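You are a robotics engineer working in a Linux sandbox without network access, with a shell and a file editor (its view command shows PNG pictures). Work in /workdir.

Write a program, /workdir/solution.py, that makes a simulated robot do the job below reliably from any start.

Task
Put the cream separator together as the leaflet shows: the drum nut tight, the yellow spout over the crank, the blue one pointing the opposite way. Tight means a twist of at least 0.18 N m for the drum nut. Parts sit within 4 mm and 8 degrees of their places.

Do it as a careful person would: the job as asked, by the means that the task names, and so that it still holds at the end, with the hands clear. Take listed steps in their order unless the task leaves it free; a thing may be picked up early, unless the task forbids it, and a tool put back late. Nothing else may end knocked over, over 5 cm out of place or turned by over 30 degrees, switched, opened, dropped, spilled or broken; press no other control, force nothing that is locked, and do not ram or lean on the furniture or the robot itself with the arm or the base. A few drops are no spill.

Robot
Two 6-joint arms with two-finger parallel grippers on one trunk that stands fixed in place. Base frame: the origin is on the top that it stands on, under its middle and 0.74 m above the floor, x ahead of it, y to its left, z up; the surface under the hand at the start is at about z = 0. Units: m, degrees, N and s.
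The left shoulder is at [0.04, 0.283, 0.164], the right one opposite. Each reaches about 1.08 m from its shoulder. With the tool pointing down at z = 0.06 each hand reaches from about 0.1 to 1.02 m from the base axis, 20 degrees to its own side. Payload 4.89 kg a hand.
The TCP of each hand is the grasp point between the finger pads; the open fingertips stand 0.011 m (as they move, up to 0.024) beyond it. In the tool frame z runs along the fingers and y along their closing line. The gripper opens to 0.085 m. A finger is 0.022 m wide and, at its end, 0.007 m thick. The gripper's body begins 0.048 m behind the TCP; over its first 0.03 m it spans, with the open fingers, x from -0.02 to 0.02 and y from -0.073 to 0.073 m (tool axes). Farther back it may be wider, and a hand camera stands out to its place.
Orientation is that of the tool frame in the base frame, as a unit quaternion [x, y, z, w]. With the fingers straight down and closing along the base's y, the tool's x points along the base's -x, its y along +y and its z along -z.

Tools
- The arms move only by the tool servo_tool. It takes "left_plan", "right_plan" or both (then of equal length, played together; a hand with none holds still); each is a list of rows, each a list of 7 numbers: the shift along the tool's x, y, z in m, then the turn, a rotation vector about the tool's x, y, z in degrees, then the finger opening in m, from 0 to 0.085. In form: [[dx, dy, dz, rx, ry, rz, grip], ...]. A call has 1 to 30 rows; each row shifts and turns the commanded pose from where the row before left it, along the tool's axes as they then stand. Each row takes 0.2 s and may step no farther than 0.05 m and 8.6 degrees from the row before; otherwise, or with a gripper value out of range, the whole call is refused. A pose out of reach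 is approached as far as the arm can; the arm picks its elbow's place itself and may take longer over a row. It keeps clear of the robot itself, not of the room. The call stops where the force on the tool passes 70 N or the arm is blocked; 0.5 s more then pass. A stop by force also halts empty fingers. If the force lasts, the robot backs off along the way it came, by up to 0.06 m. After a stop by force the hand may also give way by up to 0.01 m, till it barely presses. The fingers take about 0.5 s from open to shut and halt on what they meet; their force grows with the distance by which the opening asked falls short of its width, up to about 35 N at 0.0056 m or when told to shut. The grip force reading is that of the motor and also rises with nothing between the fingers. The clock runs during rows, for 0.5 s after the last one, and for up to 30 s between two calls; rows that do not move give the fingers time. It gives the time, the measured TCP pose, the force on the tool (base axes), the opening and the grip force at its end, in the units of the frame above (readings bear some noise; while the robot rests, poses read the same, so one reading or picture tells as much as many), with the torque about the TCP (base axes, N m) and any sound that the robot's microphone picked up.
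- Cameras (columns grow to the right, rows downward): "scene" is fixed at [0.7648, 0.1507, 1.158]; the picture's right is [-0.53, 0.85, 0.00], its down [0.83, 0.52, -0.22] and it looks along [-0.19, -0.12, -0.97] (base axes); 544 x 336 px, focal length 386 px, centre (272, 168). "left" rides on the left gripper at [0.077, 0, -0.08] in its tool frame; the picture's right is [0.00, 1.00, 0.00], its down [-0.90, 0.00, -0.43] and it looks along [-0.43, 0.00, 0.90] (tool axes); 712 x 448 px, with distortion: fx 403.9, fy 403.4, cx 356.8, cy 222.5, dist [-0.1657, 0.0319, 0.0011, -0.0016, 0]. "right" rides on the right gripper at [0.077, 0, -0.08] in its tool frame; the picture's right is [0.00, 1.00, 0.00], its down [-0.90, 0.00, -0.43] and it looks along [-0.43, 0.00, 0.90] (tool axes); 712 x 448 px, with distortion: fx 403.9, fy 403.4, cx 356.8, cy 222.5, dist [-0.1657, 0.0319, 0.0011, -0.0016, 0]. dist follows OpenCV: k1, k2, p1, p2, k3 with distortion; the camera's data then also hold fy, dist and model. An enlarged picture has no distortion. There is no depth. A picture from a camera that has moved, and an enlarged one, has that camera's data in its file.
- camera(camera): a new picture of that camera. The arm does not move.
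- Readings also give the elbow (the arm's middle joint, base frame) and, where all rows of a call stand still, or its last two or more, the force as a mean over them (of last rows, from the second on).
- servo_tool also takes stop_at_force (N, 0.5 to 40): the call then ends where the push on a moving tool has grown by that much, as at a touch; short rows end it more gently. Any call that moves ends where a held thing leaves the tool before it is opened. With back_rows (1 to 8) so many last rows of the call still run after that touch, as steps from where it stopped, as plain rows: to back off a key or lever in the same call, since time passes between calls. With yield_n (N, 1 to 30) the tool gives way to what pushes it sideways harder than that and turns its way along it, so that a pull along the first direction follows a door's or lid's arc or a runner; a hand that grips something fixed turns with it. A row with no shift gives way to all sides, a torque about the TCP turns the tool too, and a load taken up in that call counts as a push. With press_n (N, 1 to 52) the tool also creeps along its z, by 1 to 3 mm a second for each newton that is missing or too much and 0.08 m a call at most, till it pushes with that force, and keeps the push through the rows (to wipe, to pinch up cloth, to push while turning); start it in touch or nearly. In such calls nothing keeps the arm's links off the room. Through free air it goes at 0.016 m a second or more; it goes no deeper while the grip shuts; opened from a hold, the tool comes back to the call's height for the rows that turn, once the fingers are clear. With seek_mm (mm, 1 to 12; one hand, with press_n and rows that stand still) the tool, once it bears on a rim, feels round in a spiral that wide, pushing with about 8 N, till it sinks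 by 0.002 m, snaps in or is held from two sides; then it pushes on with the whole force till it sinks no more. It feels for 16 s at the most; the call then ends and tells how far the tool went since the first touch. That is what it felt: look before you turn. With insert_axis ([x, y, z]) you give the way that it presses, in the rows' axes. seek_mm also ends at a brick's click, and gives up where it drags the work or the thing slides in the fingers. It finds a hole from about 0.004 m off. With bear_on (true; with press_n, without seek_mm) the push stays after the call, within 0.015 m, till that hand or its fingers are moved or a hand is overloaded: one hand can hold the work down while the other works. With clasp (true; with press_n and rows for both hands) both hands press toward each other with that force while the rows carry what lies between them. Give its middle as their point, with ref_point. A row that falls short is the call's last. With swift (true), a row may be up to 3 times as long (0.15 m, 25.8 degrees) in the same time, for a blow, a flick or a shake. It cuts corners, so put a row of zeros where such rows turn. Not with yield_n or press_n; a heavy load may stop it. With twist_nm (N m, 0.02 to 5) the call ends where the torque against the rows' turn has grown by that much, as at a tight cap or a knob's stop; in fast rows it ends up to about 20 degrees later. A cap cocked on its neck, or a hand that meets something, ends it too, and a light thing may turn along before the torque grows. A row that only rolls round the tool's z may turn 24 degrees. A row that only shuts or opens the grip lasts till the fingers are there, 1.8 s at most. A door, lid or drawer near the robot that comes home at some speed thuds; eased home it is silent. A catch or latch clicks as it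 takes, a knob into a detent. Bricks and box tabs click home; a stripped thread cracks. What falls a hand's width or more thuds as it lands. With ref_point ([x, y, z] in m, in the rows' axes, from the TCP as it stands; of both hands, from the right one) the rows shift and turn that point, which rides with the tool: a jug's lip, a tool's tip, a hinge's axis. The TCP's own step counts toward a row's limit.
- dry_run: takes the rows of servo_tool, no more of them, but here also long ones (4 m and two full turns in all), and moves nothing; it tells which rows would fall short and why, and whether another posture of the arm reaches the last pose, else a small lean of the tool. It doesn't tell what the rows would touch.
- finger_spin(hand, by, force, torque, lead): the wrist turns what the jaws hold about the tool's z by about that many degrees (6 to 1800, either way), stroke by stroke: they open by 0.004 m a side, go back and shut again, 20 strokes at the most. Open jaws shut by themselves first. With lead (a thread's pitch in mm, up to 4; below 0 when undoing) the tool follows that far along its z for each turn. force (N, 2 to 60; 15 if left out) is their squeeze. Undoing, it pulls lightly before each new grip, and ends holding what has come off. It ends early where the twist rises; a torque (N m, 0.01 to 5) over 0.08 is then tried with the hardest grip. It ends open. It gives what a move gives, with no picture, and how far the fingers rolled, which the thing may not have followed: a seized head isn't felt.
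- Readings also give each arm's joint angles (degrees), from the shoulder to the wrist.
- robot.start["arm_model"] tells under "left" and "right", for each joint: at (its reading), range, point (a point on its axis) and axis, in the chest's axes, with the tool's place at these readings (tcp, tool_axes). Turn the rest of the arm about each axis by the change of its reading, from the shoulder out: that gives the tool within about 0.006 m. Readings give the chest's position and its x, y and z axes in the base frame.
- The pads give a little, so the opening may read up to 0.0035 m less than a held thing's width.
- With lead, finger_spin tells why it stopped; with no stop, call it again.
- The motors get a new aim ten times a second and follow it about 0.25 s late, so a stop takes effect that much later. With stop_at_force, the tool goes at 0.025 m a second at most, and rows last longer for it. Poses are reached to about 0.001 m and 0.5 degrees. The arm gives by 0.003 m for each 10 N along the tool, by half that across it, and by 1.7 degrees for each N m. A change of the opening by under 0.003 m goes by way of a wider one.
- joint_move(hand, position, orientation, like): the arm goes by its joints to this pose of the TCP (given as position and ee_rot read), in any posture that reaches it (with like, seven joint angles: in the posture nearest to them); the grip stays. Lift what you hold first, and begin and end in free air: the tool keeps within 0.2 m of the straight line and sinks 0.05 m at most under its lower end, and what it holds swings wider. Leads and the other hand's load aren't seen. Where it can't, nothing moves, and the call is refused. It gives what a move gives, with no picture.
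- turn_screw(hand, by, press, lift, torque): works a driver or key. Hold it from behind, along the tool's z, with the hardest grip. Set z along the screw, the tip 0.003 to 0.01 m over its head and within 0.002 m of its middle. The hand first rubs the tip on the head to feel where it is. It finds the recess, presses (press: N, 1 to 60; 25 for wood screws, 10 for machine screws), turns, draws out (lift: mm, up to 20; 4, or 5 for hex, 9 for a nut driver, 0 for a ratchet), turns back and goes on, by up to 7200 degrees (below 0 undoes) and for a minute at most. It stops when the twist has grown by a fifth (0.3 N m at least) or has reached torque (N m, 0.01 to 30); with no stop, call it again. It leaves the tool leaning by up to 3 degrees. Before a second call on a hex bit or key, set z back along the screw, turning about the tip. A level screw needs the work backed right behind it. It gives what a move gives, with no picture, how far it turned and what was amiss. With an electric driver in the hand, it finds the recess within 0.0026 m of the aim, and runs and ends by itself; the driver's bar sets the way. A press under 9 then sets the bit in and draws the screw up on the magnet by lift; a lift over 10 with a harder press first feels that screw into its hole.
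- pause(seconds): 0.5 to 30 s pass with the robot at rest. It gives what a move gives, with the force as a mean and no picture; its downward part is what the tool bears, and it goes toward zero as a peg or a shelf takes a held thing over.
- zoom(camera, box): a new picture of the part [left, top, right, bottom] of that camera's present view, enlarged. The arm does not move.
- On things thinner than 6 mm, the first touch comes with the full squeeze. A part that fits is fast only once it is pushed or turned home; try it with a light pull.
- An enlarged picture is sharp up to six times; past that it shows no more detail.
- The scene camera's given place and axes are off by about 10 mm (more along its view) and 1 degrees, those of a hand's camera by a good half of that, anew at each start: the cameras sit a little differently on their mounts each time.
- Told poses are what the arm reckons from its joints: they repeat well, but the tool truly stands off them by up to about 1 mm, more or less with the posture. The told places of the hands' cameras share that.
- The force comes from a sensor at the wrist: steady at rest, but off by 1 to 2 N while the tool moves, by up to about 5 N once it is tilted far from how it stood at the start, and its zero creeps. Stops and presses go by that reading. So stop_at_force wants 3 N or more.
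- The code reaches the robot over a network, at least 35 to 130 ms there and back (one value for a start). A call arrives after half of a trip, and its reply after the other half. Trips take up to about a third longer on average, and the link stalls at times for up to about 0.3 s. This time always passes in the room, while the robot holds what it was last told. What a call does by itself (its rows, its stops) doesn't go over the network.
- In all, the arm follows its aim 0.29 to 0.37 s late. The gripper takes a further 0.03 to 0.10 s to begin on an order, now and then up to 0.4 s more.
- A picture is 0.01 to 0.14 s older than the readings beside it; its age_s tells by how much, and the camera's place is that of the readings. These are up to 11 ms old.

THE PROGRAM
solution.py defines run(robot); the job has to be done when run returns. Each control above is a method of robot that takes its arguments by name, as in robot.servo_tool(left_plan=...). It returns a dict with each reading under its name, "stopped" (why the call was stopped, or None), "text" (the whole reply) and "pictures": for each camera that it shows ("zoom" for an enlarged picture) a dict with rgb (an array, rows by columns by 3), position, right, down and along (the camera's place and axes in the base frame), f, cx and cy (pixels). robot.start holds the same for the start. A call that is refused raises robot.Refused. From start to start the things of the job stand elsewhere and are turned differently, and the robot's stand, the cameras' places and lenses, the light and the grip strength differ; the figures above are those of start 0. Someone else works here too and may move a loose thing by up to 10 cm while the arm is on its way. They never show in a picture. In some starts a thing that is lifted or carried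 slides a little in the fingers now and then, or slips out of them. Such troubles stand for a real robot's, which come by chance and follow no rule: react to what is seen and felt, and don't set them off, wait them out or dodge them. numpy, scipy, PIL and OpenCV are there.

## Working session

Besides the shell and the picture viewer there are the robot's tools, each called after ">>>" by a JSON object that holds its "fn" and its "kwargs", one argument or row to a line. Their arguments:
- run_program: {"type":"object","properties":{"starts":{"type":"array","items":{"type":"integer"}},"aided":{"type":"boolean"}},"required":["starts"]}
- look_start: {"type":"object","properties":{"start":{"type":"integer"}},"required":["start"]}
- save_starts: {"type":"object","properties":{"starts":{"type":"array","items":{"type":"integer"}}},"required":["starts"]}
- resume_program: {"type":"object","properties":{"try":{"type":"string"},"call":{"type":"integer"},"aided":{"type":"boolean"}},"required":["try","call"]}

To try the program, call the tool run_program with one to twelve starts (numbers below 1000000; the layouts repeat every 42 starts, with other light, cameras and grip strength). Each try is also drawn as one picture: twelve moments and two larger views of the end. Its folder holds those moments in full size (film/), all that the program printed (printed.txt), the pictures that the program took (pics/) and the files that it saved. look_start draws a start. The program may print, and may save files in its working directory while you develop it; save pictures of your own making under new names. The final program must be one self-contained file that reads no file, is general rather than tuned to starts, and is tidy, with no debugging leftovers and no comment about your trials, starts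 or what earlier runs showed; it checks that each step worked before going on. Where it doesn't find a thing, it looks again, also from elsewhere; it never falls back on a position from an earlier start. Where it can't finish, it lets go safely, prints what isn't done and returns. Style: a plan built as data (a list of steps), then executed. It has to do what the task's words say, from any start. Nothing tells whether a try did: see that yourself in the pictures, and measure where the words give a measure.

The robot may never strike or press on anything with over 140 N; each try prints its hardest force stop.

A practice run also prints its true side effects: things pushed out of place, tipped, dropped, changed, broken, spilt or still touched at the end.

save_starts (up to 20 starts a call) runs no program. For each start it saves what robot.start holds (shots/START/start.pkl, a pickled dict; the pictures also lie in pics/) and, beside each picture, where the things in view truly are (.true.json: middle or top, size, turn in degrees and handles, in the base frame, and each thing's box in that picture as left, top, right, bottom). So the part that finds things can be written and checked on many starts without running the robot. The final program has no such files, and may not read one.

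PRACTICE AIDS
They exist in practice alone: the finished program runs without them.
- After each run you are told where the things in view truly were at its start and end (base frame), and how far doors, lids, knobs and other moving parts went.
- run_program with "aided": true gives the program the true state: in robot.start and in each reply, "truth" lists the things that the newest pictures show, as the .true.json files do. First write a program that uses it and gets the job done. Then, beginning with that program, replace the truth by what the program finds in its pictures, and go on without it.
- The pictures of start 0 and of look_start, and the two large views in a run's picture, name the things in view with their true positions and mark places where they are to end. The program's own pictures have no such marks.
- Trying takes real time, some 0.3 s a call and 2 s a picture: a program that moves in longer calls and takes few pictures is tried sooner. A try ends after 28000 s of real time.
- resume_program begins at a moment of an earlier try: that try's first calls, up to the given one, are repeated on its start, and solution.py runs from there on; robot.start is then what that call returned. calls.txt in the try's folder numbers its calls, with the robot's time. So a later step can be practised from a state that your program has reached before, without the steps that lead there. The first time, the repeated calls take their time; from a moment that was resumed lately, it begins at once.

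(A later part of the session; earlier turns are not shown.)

```bash
cd /workdir; for s in 20 21 22 23; do echo == $s; sed -n '/STEP fit bowl/,$p' runs/027_start$s/notes.txt | grep -vE "TEXT (heard: click|stro)| tower " | cut -c1-150 | grep -E "STEP fit|SETBACK|search| move |seated|push|shaft|load|inspect|TEXT|bowl" | head -48; done
```

```text
== 20
258 772s ==== STEP fit bowl
258 772s move bowl True left 0.08 d [ 0.  0. -1.] to [531.3 -40.9 228.7] t0.0 y-20.5
261 780s glance bowl 0.73 d[ 1.4 -0.4  0.1] r[ 0.4 -0.6  0. ]
264 785s glance bowl 0.66 d[0.  0.1 0.2] r[ 0.2 -0.   0. ]
265 786s gripped bowl 3.2
268 793s load bowl [0.58] d[-2.5  0.5  0.4] r[-0.6  0.5 -0.2]
270 798s push bowl True out 1.7 [0.1, -0.1, -1.9]
273 801s seated bowl 0.72 d[-0.4 -0.5 -0.2] r[-0.1 -0.1 -0. ]
273 801s ==== STEP fit crank
273 801s move crank True left 3.26 d [-0.5   0.   -0.87] to [530.9  13.   72.5] t90.0 y-32.4
284 837s load crank [0.71] d[-0.6  0.4  1.3] r[-0.4 -0.  -0.4]
290 845s shaft [0.64 2.  ] d[1.7 0.  0. ] r[-0.  0.  0.]
293 852s push crank True out 11.9 [-0.2, -2.7, -1.2]
296 856s load crank [0.48 0.38] d[-12.2  -0.4  -0.6] r[ 0.4 -7.8 -1.5]
298 858s load crank [0.47 0.29] d[-4.   0.2 -1.6] r[-0.2 -3.8  0.1]
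304 866s shaft [0.63 1.82] d[ 1.3  0.3 -0.2] r[-0.  0.  0.]
307 875s push crank False out -5.1 [-0.5, -0.8, -5.2]
308 875s load crank [0.56] d[-2.  -0.1 -0.7] r[ 0.1 -1.7  0.1]
311 879s seated crank 0.02 d[ 0.6  0.9 -0.1] r[-1.9  0.4 -2.8]
311 879s SETBACK the crank doesn't show in its seat
319 893s search crank 0.14 crank [535.6  12.7  76.2] t92.9 y138.6
325 930s search crank 0.61 crank [490.   85.1  24.8] t90.2 y109.3
325 930s move crank False left 7.5 d [-0.   -0.87 -0.5 ] to [530.5 264.5  18.1] t25.6 y120.0
336 973s load crank [0.63] d[ 0.2 -0.1  0.6] r[ 0.2 -0.2  0.6]
341 980s move crank True left 3.57 d [-0.34  0.   -0.94] to [531.2  14.2  72.5] t90.0 y-46.4
350 1012s TEXT heard: thud
350 1012s SETBACK the crank left the fingers
359 1030s search crank 0.6 crank [572.  139.2  24.1] t90.6 y-44.0
359 1030s move crank False left 8.12 d [ 0.    0.94 -0.34] to [530.5 264.5  18.1] t25.6 y120.0
368 1079s SETBACK the crank left the fingers
377 1094s search crank 0.59 crank [572.8 143.2  24.5] t90.6 y-45.7
377 1094s move crank False left 8.56 d [ 0.    0.77 -0.64] to [574.8 230.4  18.1] t25.6 y180.0
387 1145s load crank [0.71] d[ 0.1 -0.2  0.1] r[0.  0.4 0.3]
392 1153s move crank True left 3.92 d [-0.5   0.   -0.87] to [531.2  14.2  72.5] t90.0 y-46.4
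401 1188s SETBACK the crank left the fingers
410 1206s search crank 0.67 crank [540.3 131.2  23.6] t90.3 y-4.5
410 1206s move crank False left 7.92 d [ 0.    0.77 -0.64] to [530.5 264.5  18.1] t25.6 y120.0
421 1261s load crank [0.66] d[ 0.9 -0.7 -1.4] r[ 0.2 -0.4  0.5]
426 1268s move crank True left 4.12 d [-0.   -0.34 -0.94] to [531.2  14.2  72.5] t90.0 y-46.4
436 1303s load crank [0.67] d[ 0.  -0.6  0.8] r[0.2 0.3 0.5]
440 1308s shaft [0.79 1.  ] d[ 1.2 -0.4  0.1] r[-0.  0. -0.]
443 1317s push crank False out -3.3 [-1.3, 2.8, -3.1]
444 1317s load crank [0.51 0.39] d[-1.1 -1.2 -0.7] r[ 1.3 -0.1 -0.8]
447 1321s seated crank 0.52 d[ 0.5  0.1 -0.3] r[-0.9 -3.2 -0.2]
447 1321s ==== STEP inspect
454 1338s inspect blue spout [0.6  0.76] d[-0.5 -0.9  1.3] r[-0.5  0.1 -0.6]
454 1338s inspect yellow spout [0.62 0.78] d[-0.4 -0.7  1.1] r[-0.3  0.6 -0.4]
454 1338s inspect bowl [0.6  2.45] d[-0.1 -0.2  1. ] r[-0.3  0.7  0. ]
== 21
226 661s ==== STEP fit bowl
226 661s move bowl True left 0.14 d [ 0.  0. -1.] to [452.5 -76.8 228.8] t0.0 y-14.6
229 669s glance bowl 0.7 d[-0.8 -0.5 -0.6] r[-0.2  0.  -0. ]
232 672s glance bowl 0.71 d[-0.1 -0.   0.1] r[ 0. -0.  0.]
234 674s SETBACK the fingers closed to 0 mm on the bowl
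242 689s search bowl 0.76 bowl [353.8 304.4  12.6] t9.8 y-11.0
242 689s move bowl True left 0.14 d [ 0.  0. -1.] to [452.5 -76.8 228.8] t0.0 y-14.6
244 695s glance bowl 0.7 d[-0.  -0.3 -0.5] r[-0.3 -0.1 -0. ]
247 698s glance bowl 0.72 d[ 0.   0.2 -0.1] r[0.2 0.1 0. ]
249 700s SETBACK the fingers closed to 0 mm on the bowl
257 715s search bowl 0.72 bowl [353.5 304.8  12.7] t9.6 y-7.0
257 715s move bowl True left 0.52 d [-0.34  0.   -0.94] to [452.5 -76.8 228.8] t0.0 y-4.6
259 722s glance bowl 0.82 d[ 0.5 -1.1 -0.9] r[-0.5 -0.5 -0.1]
262 727s glance bowl 0.77 d[-0.1 -0.1  0.1] r[-0.1  0.  -0. ]
264 730s gripped bowl 3.2
267 736s load bowl [0.69] d[-1.4  1.1  1.4] r[-0.4  0.2 -0.6]
269 742s push bowl True out -0.7 [-0.6, -0.7, -2.2]
272 745s seated bowl 0.77 d[-0.3  0.1  0. ] r[-0.1  0.   0. ]
272 745s ==== STEP fit crank
272 745s move crank True right 4.28 d [-0.   -0.98 -0.17] to [505.4 -73.8  71.8] t90.0 y-3.4
285 791s load crank [0.49 0.17] d[ 0.2  0.1 -0.4] r[ 0.2 -0.2 -0.1]
289 797s shaft [0. 0.] d[ 0. -4. -4.] r[-0. -0. -0.]
291 802s push crank True out 16.6 [-0.2, -0.9, 0.8]
294 806s load crank [0.53 0.21] d[ 0.   0.  -0.2] r[ 0.1 -0.2 -0.1]
298 811s shaft [0. 0.] d[ 0. -4. -4.] r[ 0.  0. -0.]
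300 816s push crank True out 17.9 [-0.9, -0.9, 0.7]
303 821s push crank True out 19.2 [-0.2, -0.8, 0.7]
306 827s push crank True out 17.9 [0.0, -0.4, 1.0]
309 832s push crank True out 16.6 [0.8, -0.1, -1.3]
312 838s push crank True out 16.7 [0.1, -0.5, 0.3]
315 843s push crank True out 17.5 [0.2, -0.6, 1.0]
318 848s push crank True out 18.9 [-0.6, 0.2, 0.8]
321 854s push crank True out 17.5 [0.2, 0.3, 1.4]
325 864s push crank True out 0.5 [1.6, 1.1, -0.8]
326 864s load crank [0.51 0.43] d[ 0.5  0.4 -0.1] r[ 0.2 -0.1 -0.5]
329 867s seated crank 0.28 d[-0.9  0.3 -0.1] r[-3.3 -0.2 -3.4]
329 867s SETBACK the crank doesn't show in its seat
338 892s search crank 0.53 crank [504.6 -73.2  72.5] t92.8 y-1.4
338 892s ==== STEP inspect
344 927s inspect blue spout [0.58 0.94] d[-1.   1.7 -0.8] r[-0.1  0.7 -0.3]
344 927s inspect yellow spout [0.48 0.73] d[-0.4  2.   0. ] r[-0.3 -0.4 -0.2]
344 927s inspect bowl [0.62 2.67] d[-1.6  0.9  0.6] r[ 0.   0.6 -0. ]
344 927s inspect crank [0.35 1.09] d[ 0.7 -0.3 -0.5] r[-0.  -0.1 -0.3]
== 22
245 755s ==== STEP fit bowl
245 755s move bowl True left 0.06 d [ 0.  0. -1.] to [423.3 -36.1 228.7] t0.0 y-24.7
248 764s glance bowl 0.68 d[ 0.3 -0.5  0.3] r[-0.1  0.1  0. ]
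251 770s glance bowl 0.48 d[0.  0.1 0.1] r[ 0.1 -0.  -0. ]
252 771s gripped bowl 2.8
255 778s load bowl [0.58] d[ 1.5  0.6 -1.8] r[-0.6  0.4  0.1]
257 780s load bowl [0.6] d[ 0.4  0.2 -0.3] r[-0.2 -0.1 -0. ]
259 786s push bowl True out 2.7 [0.3, 0.3, -1.9]
262 790s seated bowl 0.68 d[ 1.6  0.3 -0.5] r[-0.1  0.2 -0.1]
262 790s ==== STEP fit crank
262 790s move crank True right 2.27 d [-0.  0. -1.] to [437.3 -87.9  71.7] t90.0 y-6.0
274 821s load crank [0.59] d[-0.5  0.2  0.2] r[ 0.   0.1 -0.3]
280 829s shaft [0.54 0.76] d[2.  1.5 0.5] r[0. 0. 0.]
283 839s push crank True out -0.9 [-0.2, -3.1, 0.8]
284 839s load crank [0.47 0.42] d[ 0.4 -0.2 -1.2] r[ 0.4 -0.1  0. ]
287 843s seated crank 0.29 d[-1.8 -2.   0.6] r[-2.6  2.3  0.2]
287 843s SETBACK the crank doesn't show in its seat
295 862s search crank 0.52 crank [437.9 -88.4  72.3] t92.6 y-75.3
295 862s ==== STEP inspect
301 896s inspect blue spout [0.6  0.83] d[-0.4  0.7 -0.3] r[ 0.7  0.4 -0.7]
301 896s inspect yellow spout [0.56 0.67] d[-0.1  0.3 -0. ] r[0.6 1.1 0.1]
301 896s inspect bowl [0.63 2.67] d[ 0.2 -1.   0.4] r[-0.3  0.5  0. ]
301 896s inspect crank [0.49 1.17] d[ 1.3 -1.3 -0.4] r[ 0.3  0.  -0.1]
== 23
270 757s ==== STEP fit bowl
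270 757s move bowl True left 0.05 d [ 0.  0. -1.] to [488.7  69.8 228.6] t0.0 y-20.0
273 765s glance bowl 0.71 d[-0.2 -1.6  0.4] r[0.1 0.  0. ]
276 770s glance bowl 0.67 d[ 0.  -0.   0.1] r[-0. -0. -0.]
277 772s gripped bowl 4.8
280 778s load bowl [0.58] d[0.1 0.5 0. ] r[-0.2  0.1 -0. ]
282 784s push bowl True out 0.4 [0.5, -0.3, -1.4]
285 787s seated bowl 0.71 d[ 0.3  0.1 -0.3] r[-0.1  0.1 -0. ]
285 787s ==== STEP fit crank
285 787s move crank True left 4.33 d [-0. -1.  0.] to [487.1 125.3  72.4] t90.0 y-56.1
304 840s TEXT heard: thud
304 840s SETBACK the crank left the fingers
313 859s search crank 0.61 crank [476.  288.   24.5] t90.5 y-62.3
313 859s move crank False left 6.54 d [ 0.    0.77 -0.64] to [558.5 340.9  18.1] t25.6 y180.0
323 911s load crank [0.72] d[-0.2 -0.   0.2] r[-0.2 -0.1 -0.2]
328 919s move crank True left 2.32 d [-0.  0. -1.] to [487.1 125.3  72.4] t90.0 y-56.1
339 945s load crank [0.41 0.36] d[-2.6  0.9 -1.2] r[-1.  -0.2  0.3]
345 953s shaft [0.73 0.38] d[ 0.5  0.3 -0.5] r[0. 0. 0.]
347 959s push crank True out 13.2 [6.7, -3.9, -0.5]
350 963s load crank [0.46 0.43] d[ 0.3 -0.2  1.9] r[ 1.3 -1.1 -0.6]
356 970s shaft [0.76 0.35] d[ 0.1  0.3 -1.1] r[0. 0. 0.]
359 980s push crank True out -2.7 [6.6, -3.4, 1.0]
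360 980s load crank [0.47 0.3 ] d[-1.2  0.2  1. ] r[ 0.2 -0.4 -0.8]
363 983s seated crank 0.45 d[-2.2  0.   0.4] r[-0.1  2.9  0.1]
363 983s ==== STEP inspect
369 998s inspect blue spout [0.63 0.73] d[ 0.1 -1.5  0.6] r[-0.6 -0.3 -0.2]
369 998s inspect yellow spout [0.61 0.73] d[-0.3 -0.8  0.7] r[0.2 0.3 0.2]
369 998s inspect bowl [0.65 2.29] d[-0.4  0.1  0.5] r[ 0.1  0.4 -0. ]
369 998s inspect crank [0.27 1.43] d[-0.1  2.6 -0.3] r[-0.9 -0.4  0.4]
```

```bash
cd /workdir; python3 dev/sl.py 027_start20 027_start23 | cut -c1-200
```

```text
027_start20 174 crank bite 5.1 x 3.0 axis [ 1. -0.  0.] F23
   LOST crank call 177 grip at [ 0.69 -0.02  0.04] before [0.59 0.18 0.16] lost at [0.55 0.21 0.12] turned 120 gaps [18.3, 18.3, 18.3, 0.0] t 11.2
027_start20 206 crank bite 1.5 x -0.9 axis [ 0.9 -0.  -0.5] F23
027_start20 280 crank bite 7.9 x 0.3 axis [ 0.5 -0.  -0.9] F23
027_start20 332 crank bite 1.1 x -0.6 axis [-0.9 -0.  -0.5] F23
027_start20 348 crank bite 6.6 x -0.2 axis [-0.3  0.  -0.9] F23
   LOST crank call 350 grip at [0.5  0.32 0.05] before [0.5  0.32 0.09] lost at [0.53 0.19 0.16] turned 134 gaps [18.3, 18.3, 0.0] t 7.6
027_start20 367 crank bite 6.6 x 0.4 axis [ 0.9  0.  -0.3] F22
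   LOST crank call 368 grip at [0.64 0.15 0.04] before [0.64 0.15 0.04] lost at [0.64 0.15 0.08] turned 0 gaps [18.3, 0.0] t 2.4
027_start20 383 crank bite 0.8 x -0.9 axis [-0.8 -0.  -0.6] F23
027_start20 399 crank bite 8.6 x 0.4 axis [-0.5 -0.  -0.9] F23
   LOST crank call 401 grip at [0.51 0.23 0.05] before [0.51 0.23 0.09] lost at [0.53 0.16 0.15] turned 135 gaps [18.3, 18.3, 0.0] t 8.4
027_start20 418 crank bite 2.2 x -1.3 axis [ 0.8  0.  -0.6] F23
027_start20 432 crank bite 5.1 x 0.2 axis [-0.3 -0.  -0.9] F22
   LOST disc 3 call 113 grip at [0.6  0.21 0.04] before [0.6  0.21 0.08] lost at [0.49 0.08 0.25] turned 9 gaps [47.2, 47.2, 0.0] t 5.4
027_start23 214 crank bite 7.5 x -0.3 axis [-1.  -0.  -0.2] F40
   LOST crank call 216 grip at [0.65 0.09 0.04] before [0.65 0.09 0.08] lost at [0.53 0.37 0.08] turned 30 gaps [18.3, 18.3, 0.0] t 7.0
027_start23 302 crank bite 0.8 x 0.6 axis [-1. -0.  0.] F41
   LOST crank call 304 grip at [0.52 0.41 0.05] before [0.52 0.41 0.09] lost at [0.51 0.27 0.24] turned 89 gaps [18.1, 18.1, 0.0] t 6.7
027_start23 319 crank bite 2.5 x 0.0 axis [-0.8  0.  -0.6] F41
027_start23 335 crank bite 7.3 x 0.2 axis [-0.  0. -1.] F40
```

```bash
cd /workdir; ls dev/src; wc -l dev/src/*; cat dev/build.sh; ls runs | tail -12
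```

```text
0_head.py
1_parts.py
2_vision.py
3_bench.py
4_arm.py
5_grips.py
6_job.py
    90 dev/src/0_head.py
   223 dev/src/1_parts.py
   261 dev/src/2_vision.py
   250 dev/src/3_bench.py
   282 dev/src/4_arm.py
   228 dev/src/5_grips.py
   655 dev/src/6_job.py
  1989 total
#!/bin/bash
# build.sh [final] | build.sh dev "ONLY list" "RESUME tuple"
cd /workdir
python3 - "$@" <<'P'
import sys,glob
src='\n\n\n'.join(open(f).read().strip('\n') for f in sorted(glob.glob('dev/src/*.py')))+'\n'
a=sys.argv[1:]+['','','']
if a[0]=='final':
    src=''.join(l for l in src.splitlines(True) if '#DEV' not in l)
else:
    src+=open('dev/rec.py').read()+'ONLY = %s\nRESUME = %s\n'%(a[1] or None,a[2] or None)
open('solution.py','w').write(src)
P
025_start44
025_start46
025_start50
025_start52
026_start46
026_start47
026_start49
026_start50
027_start20
027_start21
027_start22
027_start23
```

```bash
cd /workdir; cat dev/src/6_job.py
```

```text
# ---------------------------------------------------------------- the plan

ANY_TURN = tuple(range(0, 360, 10))


@dataclass(frozen=True)
class Step:
    """One thing to do. A part goes in along its own axis; distances are in mm before its seat."""
    action: str
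    part: str = ""
    on: str = ""                # the part that carries it
    seat: tuple = (0, 0, 0)     # in the frame of that part
    start: float = 0            # from here it is aimed and goes in straight
    entry: float = 0            # here it can first touch
    release: float = 0          # here it is let go, if the fingers can't follow it all the way
    slack: float = 3.2          # it may stop this much earlier
    force: float = TOUCH
    search: float = 1.5         # this far aside its seat is felt for
    attitude: tuple = (0, 0)    # its turns about the stand's y and then its own z
    turns: tuple = ANY_TURN     # the turns in which it fits, the leaflet's first
    most_lean: float = 50       # of the fingers against its axis
    joint: str = "plain"

    @property
    def shape(self):
        return next(shape for kind, shape in SHAPES.items() if kind in self.part)

    def __str__(self):
        return f"{self.action.replace('_', ' ')} {self.part}".strip()


CRANK = Step("fit", "crank", "shaft", (53, 0, 58.2), 45, 17.5, slack=5.5, force=7, search=3, attitude=(90, 180),
             turns=(0, 90, -90), most_lean=180, joint="shaft")
PLAN = [
    Step("survey"),
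    Step("make_room"),
    Step("fit", "drum base", "stand", (0, 0, 99.5), 45, 14, most_lean=0, joint="square"),
    *[Step("fit", f"disc {n + 1}", "drum base", (0, 0, 24 + 4.7 * n), 95 - 5 * n, 43.5 - 5 * n, release=2.5)
      for n in range(4)],
    Step("fit", "hood", "drum base", (0, 0, 24.5), 95, 20),
    Step("fit", "nut", "drum base", (0, 0, 68.5), 40, 12.5, release=12, slack=2.5, most_lean=0, joint="thread"),
    Step("fit", "blue spout", "stand", (0, 0, 100), 95, 6, attitude=(0, 180), turns=(0,)),
    Step("lay_ready", "crank"),
    Step("fit", "yellow spout", "blue spout", (0, 0, 32.2), 65, 6, turns=(0,)),
    Step("fit", "chamber", "yellow spout", (0, 0, 32.2), 45, 6),
    Step("fit", "float", "chamber", (0, 0, 25), 50, 14, release=2.5),
    Step("fit", "bowl", "chamber", (0, 0, 50.4), 35, 6),
    CRANK,
    Step("inspect"),
]
CLOSING = [Step("empty_hands"), Step("put_leaflet_back"), Step("stand_clear")]
FITS = [step for step in PLAN if step.action == "fit"]

SEARCH_ORDER = ("bowl", "spout", "chamber", "hood", "drum base", "disc", "float", "crank", "nut")
SURVEY_BOXES, WHOLE_PICTURE = ([0, 0, 440, 277], [272, 0, 712, 277]), [0, 0, 712, 448]
THREAD_PITCH, NUT_TORQUE = 2.0, 0.28
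LEAFLET_THICKNESS = 3 * MM
TOLERANCE = 4 * MM
MOST_ATTEMPTS = 12


# ---------------------------------------------------------------- finding things

class Scout:
    """Both arms as bearers of cameras. One of them, `arm`, works at a time while the other is parked."""

    def __init__(self, robot):
        self.bench, readings = Bench(), dict(robot.start)
        self.arms = [Arm(robot, hand, readings, self.bench) for hand in HANDS]
        self.parts = {step.part: Thing(step.part, step.shape) for step in FITS}
        self.bench.loose = list(self.parts.values())
        self.stand = Thing("stand", SHAPES["stand"])
        self.leaflet_home, self.tower_lost = None, False

    def park(self, arm, drawn_back=False):
        """Out to the side if the leaflet leaves room for that, else drawn back with the camera toward the leaflet."""
        place, leaflet = shift([0.45, 0.52 * arm.side, 0.40]) @ DOWN, self.bench.leaflet
        if drawn_back or leaflet.pose is None or arm.brushes([place], leaflet, 0.01):
            place = shift([0.28, 0.28 * arm.side, 0.42]) @ turn(Z, -90 * arm.side) @ DOWN
        if np.linalg.norm((arm.pose - place)[:3, 3]) > 0.02:
            try:
                arm.travel(place, WIDE_OPEN)
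            except Setback:
                arm.escape(place)

    def stand_clear(self, _=None):
        for arm in sorted(self.arms, key=lambda arm: arm is not self.arm):
            self.park(arm, drawn_back=True)

    def use(self, arm):
        self.park(self.arms[1 - self.arms.index(arm)])
        self.arm = arm
        return arm

    def overview(self, arm, aside=0.0):
        views = []
        for ahead in (0.40, 0.61):
            poses = (shift([x, (0.25 + aside) * arm.side, 0.39]) @ DOWN for x in np.arange(ahead, 0.3, -0.02))
            if (pose := next((pose for pose in poses if arm.fits(pose, WIDE_OPEN, 0.03)), None)) is not None:
                self.use(arm).travel(pose, WIDE_OPEN)
                views += [arm.snap(region) for region in SURVEY_BOXES]
        return views

    def look_round(self, arm, target, points, margin, distance=0.235):
        """Pictures of points around a target, from three sides."""
        for yaw, slant in ((-80, 38), (0, 22), (80, 32)):
            poses = (arm.viewpoint(target, yaw * arm.side, distance + more, slant) for more in np.arange(0, 0.2, 0.03))
            if (pose := next((pose for pose in poses if arm.fits(pose, WIDE_OPEN, 0.025)), None)) is not None:
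                self.use(arm).travel(pose, WIDE_OPEN)
                yield arm.look(points, margin)

    def find_stand(self, arm):
        """Finds the stand with one hand's camera and calibrates that camera on it; gives the pictures."""
        for aside in (0.0, -0.08, 0.06):
            views = self.overview(arm, aside)
            guesses = [self.stand.at(shift([x, y, BOARD_TOP])) for x in (0.42, 0.54, 0.66) for y in (-0.12, 0, 0.12)]
            self.stand.pose = best_of(guesses, views, 0.06, 4 * MM).pose
            self.bench.tower = [self.stand]
            views += self.look_round(arm, carry(self.stand.pose, 0.1 * Z), self.stand.skin, 0.025)
            score = calibrate(arm.camera, self.stand, [view for view in views if view.shows(self.stand.middle)])
            note("calibrated", arm.hand, round(score, 2), self.stand)  #DEV
            if score > 0.45:
                return views
        raise Setback("the stand is nowhere to be seen")

    def orient_stand(self, views):
        """The square spindle gives the stand's turn up to a quarter, the crank shaft tells which quarter."""
        def evidence(kind, yaw):
            ratio, shown = likeness(Thing(kind, SHAPES[kind], self.stand.pose @ turn(Z, yaw)), views, [self.stand])
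            return (ratio - FAINT) * shown

        square_yaw = max(range(0, 90, 3), key=lambda yaw: evidence("spindle", yaw))
        yaws = [square_yaw + quarter + more for quarter in range(0, 360, 90) for more in range(-4, 5)]
        note("quarters", np.array([max(evidence("shaft", yaw) for yaw in yaws[k:k + 9]) for k in range(0, 36, 9)]))  #DEV
        self.stand.pose = self.stand.pose @ turn(Z, max(yaws, key=lambda yaw: evidence("shaft", yaw)))
        self.bench.tower += [Thing(kind, SHAPES[kind], self.stand.pose) for kind in ("spindle", "shaft")]
        fit(self.bench.tower, views, self.stand.pose, (*LEVEL, 2), (0.5, 0.5, 0.2), reaches=(1, 0.7, 0.4))

    def find_leaflet(self):
        """Draws both arms back and looks for the leaflet from there, then from higher up."""
        self.stand_clear()
        for rise in (0.0, 0.06, 0.12):
            for arm in self.arms if rise else ():
                arm.move(shift(0.06 * Z) @ arm.pose @ turn(Z, -8 * arm.side))
            if self.bench.find_leaflet([arm.snap(WHOLE_PICTURE) for arm in self.arms]):
                return True
        return False

    def survey(self, _):
        right, left = (self.find_stand(arm) for arm in self.arms[::-1])
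        self.orient_stand([view for view in right + left if view.shows(self.stand.middle)])
        if self.find_leaflet():
            self.leaflet_home = self.bench.leaflet.pose
        views = right[:4] + left[:4]
        self.bench.find_board(views)
        note("stand", self.stand, "board", self.bench.board)  #DEV
        for part in sorted(self.parts.values(), key=lambda part: SEARCH_ORDER.index(part.kind)):
            found = self.bench.search(part, views, [usual_for(part)])
            if found and part.kind == "disc" and part.pose[2, 3] > BOARD_TOP + PEG_LIFT / 2:
                self.bench.fixtures.append(Thing("peg", PEG, shift([*part.pose[:2, 3], BOARD_TOP])))

    def refind_tower(self):
        """Looks for the separator anew, and moves what is known of it to where it is."""
        tower = self.bench.tower
        top = [thing for thing in tower if thing.shape.radius > 0.06][-1]
        views = [view for arm in self.arms for view in self.overview(arm)]
        displacement = scan(top, views, 0.12, 3 * MM)[1].pose @ inverse(top.pose)
        for thing in tower:
            thing.pose = displacement @ thing.pose
        views = list(self.look_round(self.arm, top.middle, np.vstack([top.skin, self.stand.skin]), 0.02))
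        self.bench.line_up_tower(views)
        if top is self.stand:
            self.bench.tower = [self.stand]
            self.orient_stand(views)
            self.bench.tower += tower[3:]
        self.tower_lost = False

    def look_for(self, part, seat_of):
        """Looks for a part closely where it may be, then over the whole table, at last closely patch by patch."""
        def on_tower():
            skin = part.at(seat_of()).skin
            around = list(self.look_round(self.arm, skin.mean(0), skin, 0.04))
            self.bench.line_up_tower(around)
            return self.bench.search_tower(part, seat_of(), around)

        def near(point):
            visited.append(spot := np.array([*point[:2], 0.03]))
            arm = self.arm if self.arm.side * spot[1] > -0.1 else self.arms[int(spot[1] < 0)]
            around = list(self.look_round(arm, spot, spot[None], 0.14, distance=0.33))
            return self.bench.search(part, around, stages, spot)

        def at_best_hint():
            fresh = [hint for hint in part.hints if all(np.linalg.norm((hint[1] - spot)[:2]) > 0.06 for spot in visited)]
            return bool(fresh) and near(max(fresh, key=lambda hint: hint[0])[1])

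        def on_table():
            views = [view for arm in self.arms for view in self.overview(arm)]
            return self.bench.search(part, views, stages[:2], enough=CERTAIN)

        stages, visited = (usual_for(part), FALLEN[part.kind], askew(part)), []
        likeliest = max(part.hints, key=lambda hint: hint[0], default=(0, self.bench.board.middle))[1]
        patches = carry(self.bench.board.pose, list(product((-0.14, 0.08), np.linspace(-0.44, 0.44, 5), [0])))
        over_tower = likeliest[2] > 0.06 and np.linalg.norm((likeliest - self.stand.middle)[:2]) < 0.13
        looks = [at_best_hint, on_table, at_best_hint, at_best_hint]
        looks = [on_tower, *looks] if over_tower else [*looks, on_tower]
        looks += [partial(near, patch) for patch in sorted(patches, key=lambda patch: np.linalg.norm(patch - likeliest))]
        if not any(look() for look in looks):
            raise Setback(f"the {part.name} is nowhere to be seen")

    def confirm(self, part, views):
        """Refits a loose part, which the last of the pictures has to show about where it was."""
        others = self.bench.things(but=part)
        guess = scan(part, views[-1:], 6 * MM, 1 * MM, others)[1]
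        self.bench.polish(guess, views, others)
        note("glance", part.name, round(likeness(guess, views[-1:], others)[0], 2), delta(part.pose, guess.pose))  #DEV
        if likeness(guess, views[-1:], others)[0] < (SURE if np.linalg.norm(guess.middle - part.middle) > 1.5 * MM else FAINT):
            raise Setback(f"the {part.name} is not where it was")
        part.pose = guess.pose

    def refit_load(self, view, least=0.2):
        """Finds how the load now sits in the fingers; gives it in the base frame."""
        arm, others = self.arm, self.bench.things()
        expected, trials = arm.load.at(arm.pose @ arm.load.pose), []
        pads = arm.pose @ shift(0.012 * Z)
        for slide, step, angles in ((2.5, 0.5, [0]), (12, 1, range(-36, 37, 3))):
            guess = best_of([expected.turned(pads[:3, 1], angle, pads[:3, 3]) for angle in angles], [view], slide * MM,
                            step * MM, others, axes=(pads[:3, 0], pads[:3, 2]))
            fit([guess], [view], pads, (1.5, 4, 1.5), (1.5, 1.5, 1), others, reaches=(2, 1.5, 1, 0.6, 0.4))
            trials.append((likeness(guess, [view], others)[0] - 0.05 * len(trials), guess))
            if trials[-1][0] > 0.55:
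                break
        score, held = max(trials, key=lambda trial: trial[0])
        note("load", held.name, np.array([t[0] for t in trials]), delta(arm.load.pose, inverse(arm.pose) @ held.pose, tool=True))  #DEV
        if score < least:
            raise Setback(f"the {held.name} doesn't show as it should in the fingers")
        arm.load.pose = inverse(arm.pose) @ held.pose
        return held

    def sight_shaft(self):
        """Looks at the shaft past either side of the load; gives how far it is displaced as this posture sees it."""
        arm, shaft, views = self.arm, self.bench.named("shaft"), []
        middle, others = arm.pose, self.bench.things(but=shaft)
        for aside in (-0.026, 0.026):
            if arm.fits(pose := middle @ shift(aside * Y), arm.gap, 2 * MM):
                arm.move(pose)
                views.append(arm.look(shaft.skin, 0.01))
        arm.move(middle)
        guess = scan(shaft, views, 4 * MM, 0.5 * MM, others, axes=(shaft.pose[:3, 1], Z))[1]
        fit([guess], views, guess.pose, (*LEVEL, 0.01), (1, 2, 2), others, reaches=(1, 0.7, 0.4))
        note("shaft", np.array(likeness(guess, views, others)), delta(np.eye(4), inverse(shaft.pose) @ guess.pose))  #DEV
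        return guess.pose @ inverse(shaft.pose) if certainty(guess, views, others) > SURE else np.eye(4)

    def refit_tower(self, view, carrier, part):
        """Lines the separator up with a picture: all of it, then the part that is to carry the next one."""
        tower = self.bench.tower
        before = carrier.pose  #DEV
        centre = np.array([*self.stand.pose[:2, 3], carrier.middle[2]])
        touch_up(tower, view, centre, (*LEVEL, 0.15), 1.2, 0.4, [part], (2.5, 1.5, 0.8, 0.4))
        if carrier in self.parts.values():
            touch_up([carrier], view, carrier.pose[:3, 3], (0.4, 0.4, 0.1), 0.4, 0.2, [*tower, part], (1, 0.6, 0.4))
        seen = np.array([likeness(thing, [view], [*tower, part]) for thing in tower])
        note("tower", carrier.name, seen[tower.index(carrier)], "all %.2f of %.2f" % (seen[:, 0] @ seen[:, 1] / (seen[:, 1].sum() + 1e-6), seen[:, 1].sum()), delta(before, carrier.pose))  #DEV
        self.tower_lost = seen[:, 1].sum() > 0.3 and seen[:, 0] @ seen[:, 1] < FAINT * seen[:, 1].sum()
        if self.tower_lost:
            raise Setback("the separator is not where it was")


# ---------------------------------------------------------------- doing the job

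class Job(Scout):
    """The actions of the plan."""
< truncated lines 273-367 >
...    self.put_down(part, move.goal)

    def shove(self, part, planner):
        """Pushes a part into the open with the fingers shut."""
        arm, behind, way = planner.shove()
        note("shove", part.name, arm.hand, desc(behind), way * 1000)  #DEV
        self.make_way(arm, [behind, shift(way) @ behind])
        self.use(arm).set_fingers(1 * MM)
        arm.travel(behind @ shift(-HOVER * Z))
        if not arm.feel(behind, slow_at=(0,)):
            arm.feel(shift(way) @ behind, 2 * TOUCH)
            part.pose = shift((arm.pose - behind)[:3, 3]) @ part.pose
            arm.move(shift(-0.1 * way) @ arm.pose)
        arm.withdraw()

    def empty_hands(self, _=None):
        """Whatever the working hand holds is put down on a free place, or else lowered until it rests and let go."""
        arm = self.arm
        with suppress(Setback):
            arm.call("pause", seconds=0.5)
            if arm.load:
                part, grip = self.parts[arm.load.name], inverse(arm.load.pose)
                for attitudes in (usual_for(part), FALLEN[part.kind][::-1]):
                    for _, place in ranked(arm, self.bench.free_places(part, attitudes), grip):
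                        if arm.room(place @ grip, arm.spread) > -2.5 * MM and not arm.brushes([place @ grip], self.bench.leaflet):
                            return self.put_down(part, place)
        if arm.opening == 0:
            arm.load = None
            if arm.gap > 1.2 * MM:
                arm.feel(shift(-arm.pose[2, 3] * Z) @ arm.pose)
            arm.let_go()
        if arm.fits(arm.pose @ shift(-HOVER * Z), arm.gap, 0.0):
            arm.withdraw()

    def persist(self, step, attempt):
        """Makes attempts at a step until it is done. After a setback the hand is emptied and the part looked for.
        If it still offers no hold at the second look, it is pushed into the open."""
        part, holdless = self.parts[step.part], 0
        planner = Planner(self.arms, self.bench, part)
        for _ in range(MOST_ATTEMPTS):
            if part.pose is None:
                self.look_for(part, lambda: self.seat(step))
            part.pose = shift(max(0.0, -self.bench.gap_under(part)) * Z) @ part.pose
            try:
                if attempt(step, part, planner):
                    return
            except Setback as setback:
                print(f"Setback: {setback}.")
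                note("SETBACK", setback)  #DEV
                planner.blame()
                if (holdless := (holdless + 1) * isinstance(setback, NoHold)) > 1:
                    with suppress(Setback):
                        self.shove(part, planner)
                part.hints = [(1.0, self.arm.pose[:3, 3] if part.pose is None else part.middle)]
                part.pose = None
                self.empty_hands()
                if self.tower_lost:
                    self.refind_tower()
        raise Setback(f"the {part.name} could not be brought to its place")

    # ------------------------------------------------------------ fitting a part

    def seat(self, step):
        """The pose of a step's part in its seat, upright with the stand and centred where it enters."""
        rotation = (self.stand.pose @ turn(Y, step.attitude[0]) @ turn(Z, step.attitude[1]))[:3, :3]
        out = rotation[:, 2] * step.entry * MM
        entry = carry(self.bench.named(step.on).pose, np.array(step.seat) * MM + self.stand.pose[:3, :3].T @ out)
        return frame(rotation, entry - out)

    def seats(self, step):
        seat = self.seat(step) @ shift(step.release * MM * Z)
        return [(LAST_RESORT if yaw and step.turns != ANY_TURN else 0.0, seat @ turn(Z, yaw)) for yaw in step.turns]

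    def misfit(self, step, part):
        """How far (mm) and by what angle a part is off its seat."""
        off = inverse(self.seat(step)) @ part.pose
        angles = [tilt_of(off)] if is_round(part) else [np.linalg.norm(rotation_vector(turn(Z, -yaw) @ off)) for yaw in step.turns]
        return np.linalg.norm(off[:3, 3]) / MM, min(angles)

    def in_seat(self, step, part):
        distance, angle = self.misfit(step, part)
        return distance < 3.3 and angle < 6

    def look_at_seat(self, step, part):
        carrier = self.bench.named(step.on).skin
        return self.arm.look(np.vstack([part.skin, carrier[carry(inverse(self.seat(step)), carrier)[:, 2] > -0.02]]), 0.008)

    def tool_at(self, seat, out):
        return seat @ shift(out * MM * Z) @ inverse(self.arm.load.pose)

    def aim(self, step, spin):
        """Looks at the load and its seat and lines them up; gives the seat."""
        arm = self.arm
        for _ in range(3):
            view = self.look_at_seat(step, arm.load.at(arm.pose @ arm.load.pose))
            self.refit_tower(view, self.bench.named(step.on), self.refit_load(view))
            seat = self.seat(step) @ spin
            off_axis = np.hypot(*arm.load.middle[:2]) > 1.5 * MM or tilt_of(DOWN @ arm.load.pose) > 4
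            if arm.room(self.tool_at(seat, step.release), arm.gap) < -3 * MM or step.joint == "thread" and off_axis:
                raise Setback(f"the {step.part} has shifted too far in the fingers")
            change = inverse(arm.pose) @ self.tool_at(seat, step.start)
            arm.move(self.tool_at(seat, step.start))
            if np.linalg.norm(change[:3, 3]) < 5 * MM and np.linalg.norm(rotation_vector(change)) < 5:
                break
        if step.joint == "shaft":
            seat = self.sight_shaft() @ seat
            arm.move(self.tool_at(seat, step.start))
        return seat

    def push_in(self, step, seat):
        """Feels the load toward a seat, very lightly over a shaft's end; gives how far out (mm) it stays."""
        arm = self.arm
        goal = step.release if step.release and step.joint != "thread" else step.release - step.slack
        stopped = step.joint == "shaft" and arm.feel(self.tool_at(seat, step.entry - 6), LIGHT_TOUCH, (0, 6 * MM), 0.6 * MM)
        if not stopped:
            stopped = arm.feel(self.tool_at(seat, goal), step.force, [(out - goal) * MM for out in (goal, step.release, step.entry)])
        note("push", step.part, bool(stopped), "out %.1f" % ((inverse(seat) @ arm.pose @ arm.load.pose)[2, 3] / MM), arm.readings[f"{arm.hand}_contact_force"])  #DEV
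        return (inverse(seat) @ arm.pose @ arm.load.pose)[2, 3] / MM

    def shows_on_shaft(self, step, seat):
        """Whether the load is in line with its seat. Held off its axis, it turns in the fingers when it misses."""
        arm, before = self.arm, self.arm.load.pose
        try:
            off = inverse(seat) @ self.refit_load(self.look_at_seat(step, arm.load.at(arm.pose @ before)), SURE).pose
        except Setback:
            return False
        arm.load.pose = before
        return np.hypot(*off[:2, 3]) < TOLERANCE and np.linalg.norm(rotation_vector(off)) < 11

    def insert(self, step, spin):
        """Aims and pushes; where that misses, feels around for the seat: in turns for a square, else in shifts."""
        arm = self.arm
        arm.travel(self.tool_at(self.seat(step) @ spin, step.start))
        for reach in (0, 1.5, step.search):
            seat, back = self.aim(step, spin), step.entry + 3
            trials = [shift(offset) for offset in sorted(lattice(reach * MM, 1.5 * MM), key=np.linalg.norm)]
            if step.joint == "square":
                trials = [turn(Z, yaw + 2 * reach) for yaw in range(-45, 45, 9)]
            for trial in trials:
                if len(trials) > 1 and (trial is not trials[0] or step.joint == "square"):
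                    arm.move(self.tool_at(seat @ trial, back))
                out = self.push_in(step, seat @ trial)
                if out < step.release + step.slack:
                    if step.joint != "shaft" or self.shows_on_shaft(step, seat):
                        return
                    break
                back = max(step.entry, out) + 3
                arm.move(self.tool_at(seat @ trial, back), pace=0.012)
            arm.move(self.tool_at(seat, step.start), pace=0.012)
        raise Setback(f"the {step.part} won't go into its seat")

    def tighten(self, part):
        arm = self.arm
        part.pose, arm.load, arm.opening = arm.pose @ arm.load.pose, None, arm.spread
        for _ in range(5):
            stopped = arm.call("finger_spin", hand=arm.hand, by=1800, force=25, torque=NUT_TORQUE, lead=THREAD_PITCH)
            note("spin", arm.readings["fingers rolled"], arm.pose[:3, 3] * 1000)  #DEV
            if stopped:
                self.nut_tight = "torque asked for" in stopped
                break
        if not self.nut_tight:
            raise Setback("the nut turns without getting tight")
        arm.let_go()
        arm.withdraw()

    def check_seat(self, step, part):
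        """Looks where a part that was let go in its seat has come to rest."""
        part.pose = frame(part.pose[:3, :3], self.seat(step)[:3, 3]) if not is_round(part) else self.seat(step)
        view = self.look_at_seat(step, part)
        self.refit_tower(view, self.bench.named(step.on), part)
        touch_up([part], view, part.pose[:3, 3], (1.5, 1.5, 0.05 if is_round(part) else 2), 1.5, 1.5, self.bench.tower,
                 (2.5, 1.5, 1, 0.6, 0.4))
        note("seated", part.name, round(likeness(part, [view], self.bench.tower)[0], 2), delta(np.eye(4), inverse(self.seat(step)) @ part.pose))  #DEV
        if likeness(part, [view], self.bench.tower)[0] < SURE or not self.in_seat(step, part):
            raise Setback(f"the {part.name} doesn't show in its seat")

    def try_to_fit(self, step, part, planner):
        """One move toward a part's seat; tells whether it is in."""
        if self.in_seat(step, part) and (step.joint != "thread" or self.nut_tight):
            return True
        move = planner.decide(self.seats(step), stages_for(part), step)
        if not move.final:
            self.transfer(part, move)
            return False
        off = inverse(self.seat(step)) @ part.pose
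        on_thread = step.joint == "thread" and np.hypot(*off[:2, 3]) < 2 * MM and abs(off[2, 3]) < (step.entry + 1.5) * MM
        self.take(part, move)
        if not on_thread:
            self.lift()
            self.insert(step, frame((inverse(self.seat(step)) @ move.goal)[:3, :3]))
        if step.joint == "thread":
            self.nut_tight = False
            self.tighten(part)
        else:
            self.release(part)
        self.check_seat(step, part)
        return True

    def fit(self, step):
        self.persist(step, self.try_to_fit)
        self.bench.loose.remove(self.parts[step.part])
        self.bench.tower.append(self.parts[step.part])

    # ------------------------------------------------------------ the crank, and the end

    @contextmanager
    def as_if_complete(self):
        """For a moment, the bench is taken to be as it will be when only the crank is left."""
        bench, tower, loose = self.bench, self.bench.tower, self.bench.loose
        bench.tower, bench.loose = list(tower), []
        for step in FITS:
            if self.parts[step.part] in loose and step is not CRANK:
                bench.tower.append(self.parts[step.part].at(self.seat(step)))
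        try:
            yield
        finally:
            bench.tower, bench.loose = tower, loose

    def try_to_lay_ready(self, step, part, planner):
        places = [(-REGRIP, part.pose), *self.bench.free_places(part, as_it_lies(part))]
        places += [(REGRIP, pose) for _, pose in self.bench.free_places(part, PROPPED)]
        for _ in range(6):
            with self.as_if_complete():
                source = planner.choose(places, self.seats(step), step).source
            if source is None or source is part.pose:
                break
            try:
                move = planner.decide([(0.0, source)], (as_it_lies(part),))
            except Setback:
                places = [place for place in places if not np.allclose(place[1][:3, :3], source[:3, :3])]
                continue
            self.transfer(part, move)
            return move.final
        return True

    def lay_ready(self, _):
        """Moves the crank to where one move can fit it later, when the separator is too tall to reach over."""
        with suppress(Setback):
            self.persist(CRANK, self.try_to_lay_ready)

    def look_over(self):
        """Looks at the finished separator from three sides; gives the parts that should show in their seats but don't."""
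        tower, missing = self.bench.tower, []
        points = np.vstack([thing.skin for thing in tower])
        views = list(self.look_round(self.arm, points.mean(0), points, 0.01, distance=0.36))
        fit(tower[:3], views, self.stand.pose, (*LEVEL, 1), (2, 2, 0.4), tower[3:], reaches=(2.5, 1.5, 0.8, 0.4))
        for step in FITS:
            self.parts[step.part].pose = frame(self.parts[step.part].pose[:3, :3], self.seat(step)[:3, 3])
        for part in self.parts.values():
            if likeness(part, views, tower)[1] > 0.6:
                before = part.pose  #DEV
                part.pose = scan(part, views, 8 * MM, 1 * MM, tower)[1].pose
                fit([part], views, part.pose, (1, 1, 0.05 if is_round(part) else 2), (1.5, 1.5, 1.5), tower)
                note("inspect", part.name, np.array(likeness(part, views, tower)), delta(before, part.pose))  #DEV
                if likeness(part, views, tower)[0] < FAINT:
                    missing.append(part.name)
        return missing

    def nudge(self, part, way):
        """Takes hold of a part where it sits and slides it a little."""
        self.take(part, Planner(self.arms, self.bench, part).decide(alike(part, part.pose), ()))
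        self.arm.feel(shift(way) @ self.arm.pose, slow_at=(0,))
        self.release(part)

    def inspect(self, _):
        """The play of the joints adds up toward the bowl; drawing that to the middle brings the rest along."""
        bowl = self.parts["bowl"]
        for nudges_left in (3, 2, 1, 0):
            astray = self.look_over()
            aside = (bowl.pose - self.stand.pose)[:3, 3] * (X + Y)
            if np.linalg.norm(aside) < TOLERANCE / 2 or bowl.name in astray or not nudges_left:
                break
            self.nudge(bowl, -aside)
        if astray := astray or [bowl.name] * int(np.linalg.norm(aside) > TOLERANCE):
            raise Setback(f"not seen in place: {', '.join(astray)}")


def run(robot):
    job, not_done = Job(robot), []
    for steps in (PLAN, *([step] for step in CLOSING)):
        steps = dev_start(robot, job, steps)  #DEV
        for number, step in enumerate(steps):
            dev_checkpoint(robot, job, step)  #DEV
            try:
                getattr(job, step.action)(step)
            except Setback as setback:
                not_done.append(f"{', '.join(map(str, steps[number:]))} ({setback})")
                break
    print(f"Not done: {'; '.join(not_done)}." if not_done else "The cream separator is put together.")
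```

```bash
cd /workdir; sed -n 268,372p dev/src/6_job.py
```

```text
# ---------------------------------------------------------------- doing the job

class Job(Scout):
    """The actions of the plan."""

    def __init__(self, robot):
        super().__init__(robot)
        self.nut_tight = False

    # ------------------------------------------------------------ the leaflet

    def slide_leaflet(self, place):
        """Pinches the leaflet's top edge and slides it to a place."""
        leaflet = self.bench.leaflet
        for _ in range(5):
            off = inverse(place) @ leaflet.pose
            if np.linalg.norm(off[:3, 3]) < 0.02 and np.linalg.norm(rotation_vector(off)) < 4:
                return
            self.stand_clear()
            arm = self.arm = self.arms[int(leaflet.pose[1, 3] + place[1, 3] > 0)]
            grip = LEAFLET_LEAN @ shift([-LEAFLET_THICKNESS / 2, 0.07 * arm.side, 0.299]) @ turn(Z, -90 * arm.side) @ DOWN
            try:
                arm.travel(leaflet.pose @ grip @ shift(-HOVER * Z), 0.06)
                if arm.feel(leaflet.pose @ grip):
                    raise Setback("the fingers met something on their way to the leaflet")
                arm.grip(leaflet, LEAFLET_THICKNESS)
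                arm.move(place @ grip, pace=0.012)
            except Setback as setback:
                print(f"Setback: {setback}.")
                note("SETBACK", setback)  #DEV
            if arm.load:
                leaflet.pose = arm.pose @ arm.load.pose
            arm.let_go()
            arm.withdraw()
            if not self.find_leaflet():
                raise Setback("the leaflet is nowhere to be seen")
        raise Setback("the leaflet could not be moved")

    def make_room(self, _):
        """Slides the leaflet to the middle, between the upper arms."""
        if self.leaflet_home is not None:
            self.slide_leaflet(self.bench.place_for_leaflet(0.0))

    def make_way(self, arm, poses):
        """Slides the leaflet aside if the upper arm would brush it in any of these poses."""
        leaflet = self.bench.leaflet
        if arm.brushes(poses, leaflet, 5 * MM):
            for aside in (0.0, 0.04, 0.08, 0.12):
                place = self.bench.place_for_leaflet(-arm.side * aside)
                if not arm.brushes(poses, leaflet.at(place), 0.02):
                    break
            self.slide_leaflet(place)

    def put_leaflet_back(self, _):
        if self.leaflet_home is not None:
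            self.slide_leaflet(self.leaflet_home)

    # ------------------------------------------------------------ taking and putting down

    def take(self, part, move):
        """Goes to a part, looking twice on the way, and grips it."""
        self.make_way(move.arm, move.poses)
        arm, part.pose = self.use(move.arm), move.source
        arm.travel(part.pose @ move.grip @ shift(-HOVER * Z), move.hold.opening)
        views = [arm.look(part.skin, 0.015)]
        self.confirm(part, views)
        arm.move(part.pose @ move.grip @ shift(-(HOVER - 0.015) * Z))
        if arm.feel(part.pose @ move.grip, slow_at=(0,)):
            raise Setback(f"the fingers met something on their way to the {part.name}")
        self.confirm(part, views + [arm.look(part.skin, 0.01)])
        if np.linalg.norm((part.pose @ move.grip - arm.pose)[:3, 3]) > 0.7 * MM:
            arm.feel(part.pose @ move.grip, slow_at=(0,))
        arm.grip(part, move.hold.width * MM)
        note("gripped", part.name, round(arm.gap * 1000, 1))  #DEV
        part.pose = None

    def lift(self):
        self.arm.move(way_out(self.arm.pose), pace=0.015)

    def release(self, part):
        part.pose = self.arm.pose @ self.arm.load.pose
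        self.arm.let_go()
        self.arm.withdraw()

    def put_down(self, part, goal):
        arm = self.arm
        arm.travel(way_out(goal) @ inverse(arm.load.pose))
        with suppress(Setback):
            self.refit_load(arm.look(carry(arm.pose, arm.load.skin), 0.012))
        if arm.room(goal @ inverse(arm.load.pose), arm.spread) > 0:
            arm.move(way_out(goal) @ inverse(arm.load.pose))
        arm.feel(shift(-(LIFT + 6 * MM) * Z) @ arm.pose, slow_at=(0, 6 * MM))
        self.release(part)
        self.confirm(part, [arm.look(part.skin, 0.015)])

    def transfer(self, part, move):
        self.take(part, move)
        self.lift()
        self.put_down(part, move.goal)

    def shove(self, part, planner):
        """Pushes a part into the open with the fingers shut."""
        arm, behind, way = planner.shove()
        note("shove", part.name, arm.hand, desc(behind), way * 1000)  #DEV
```

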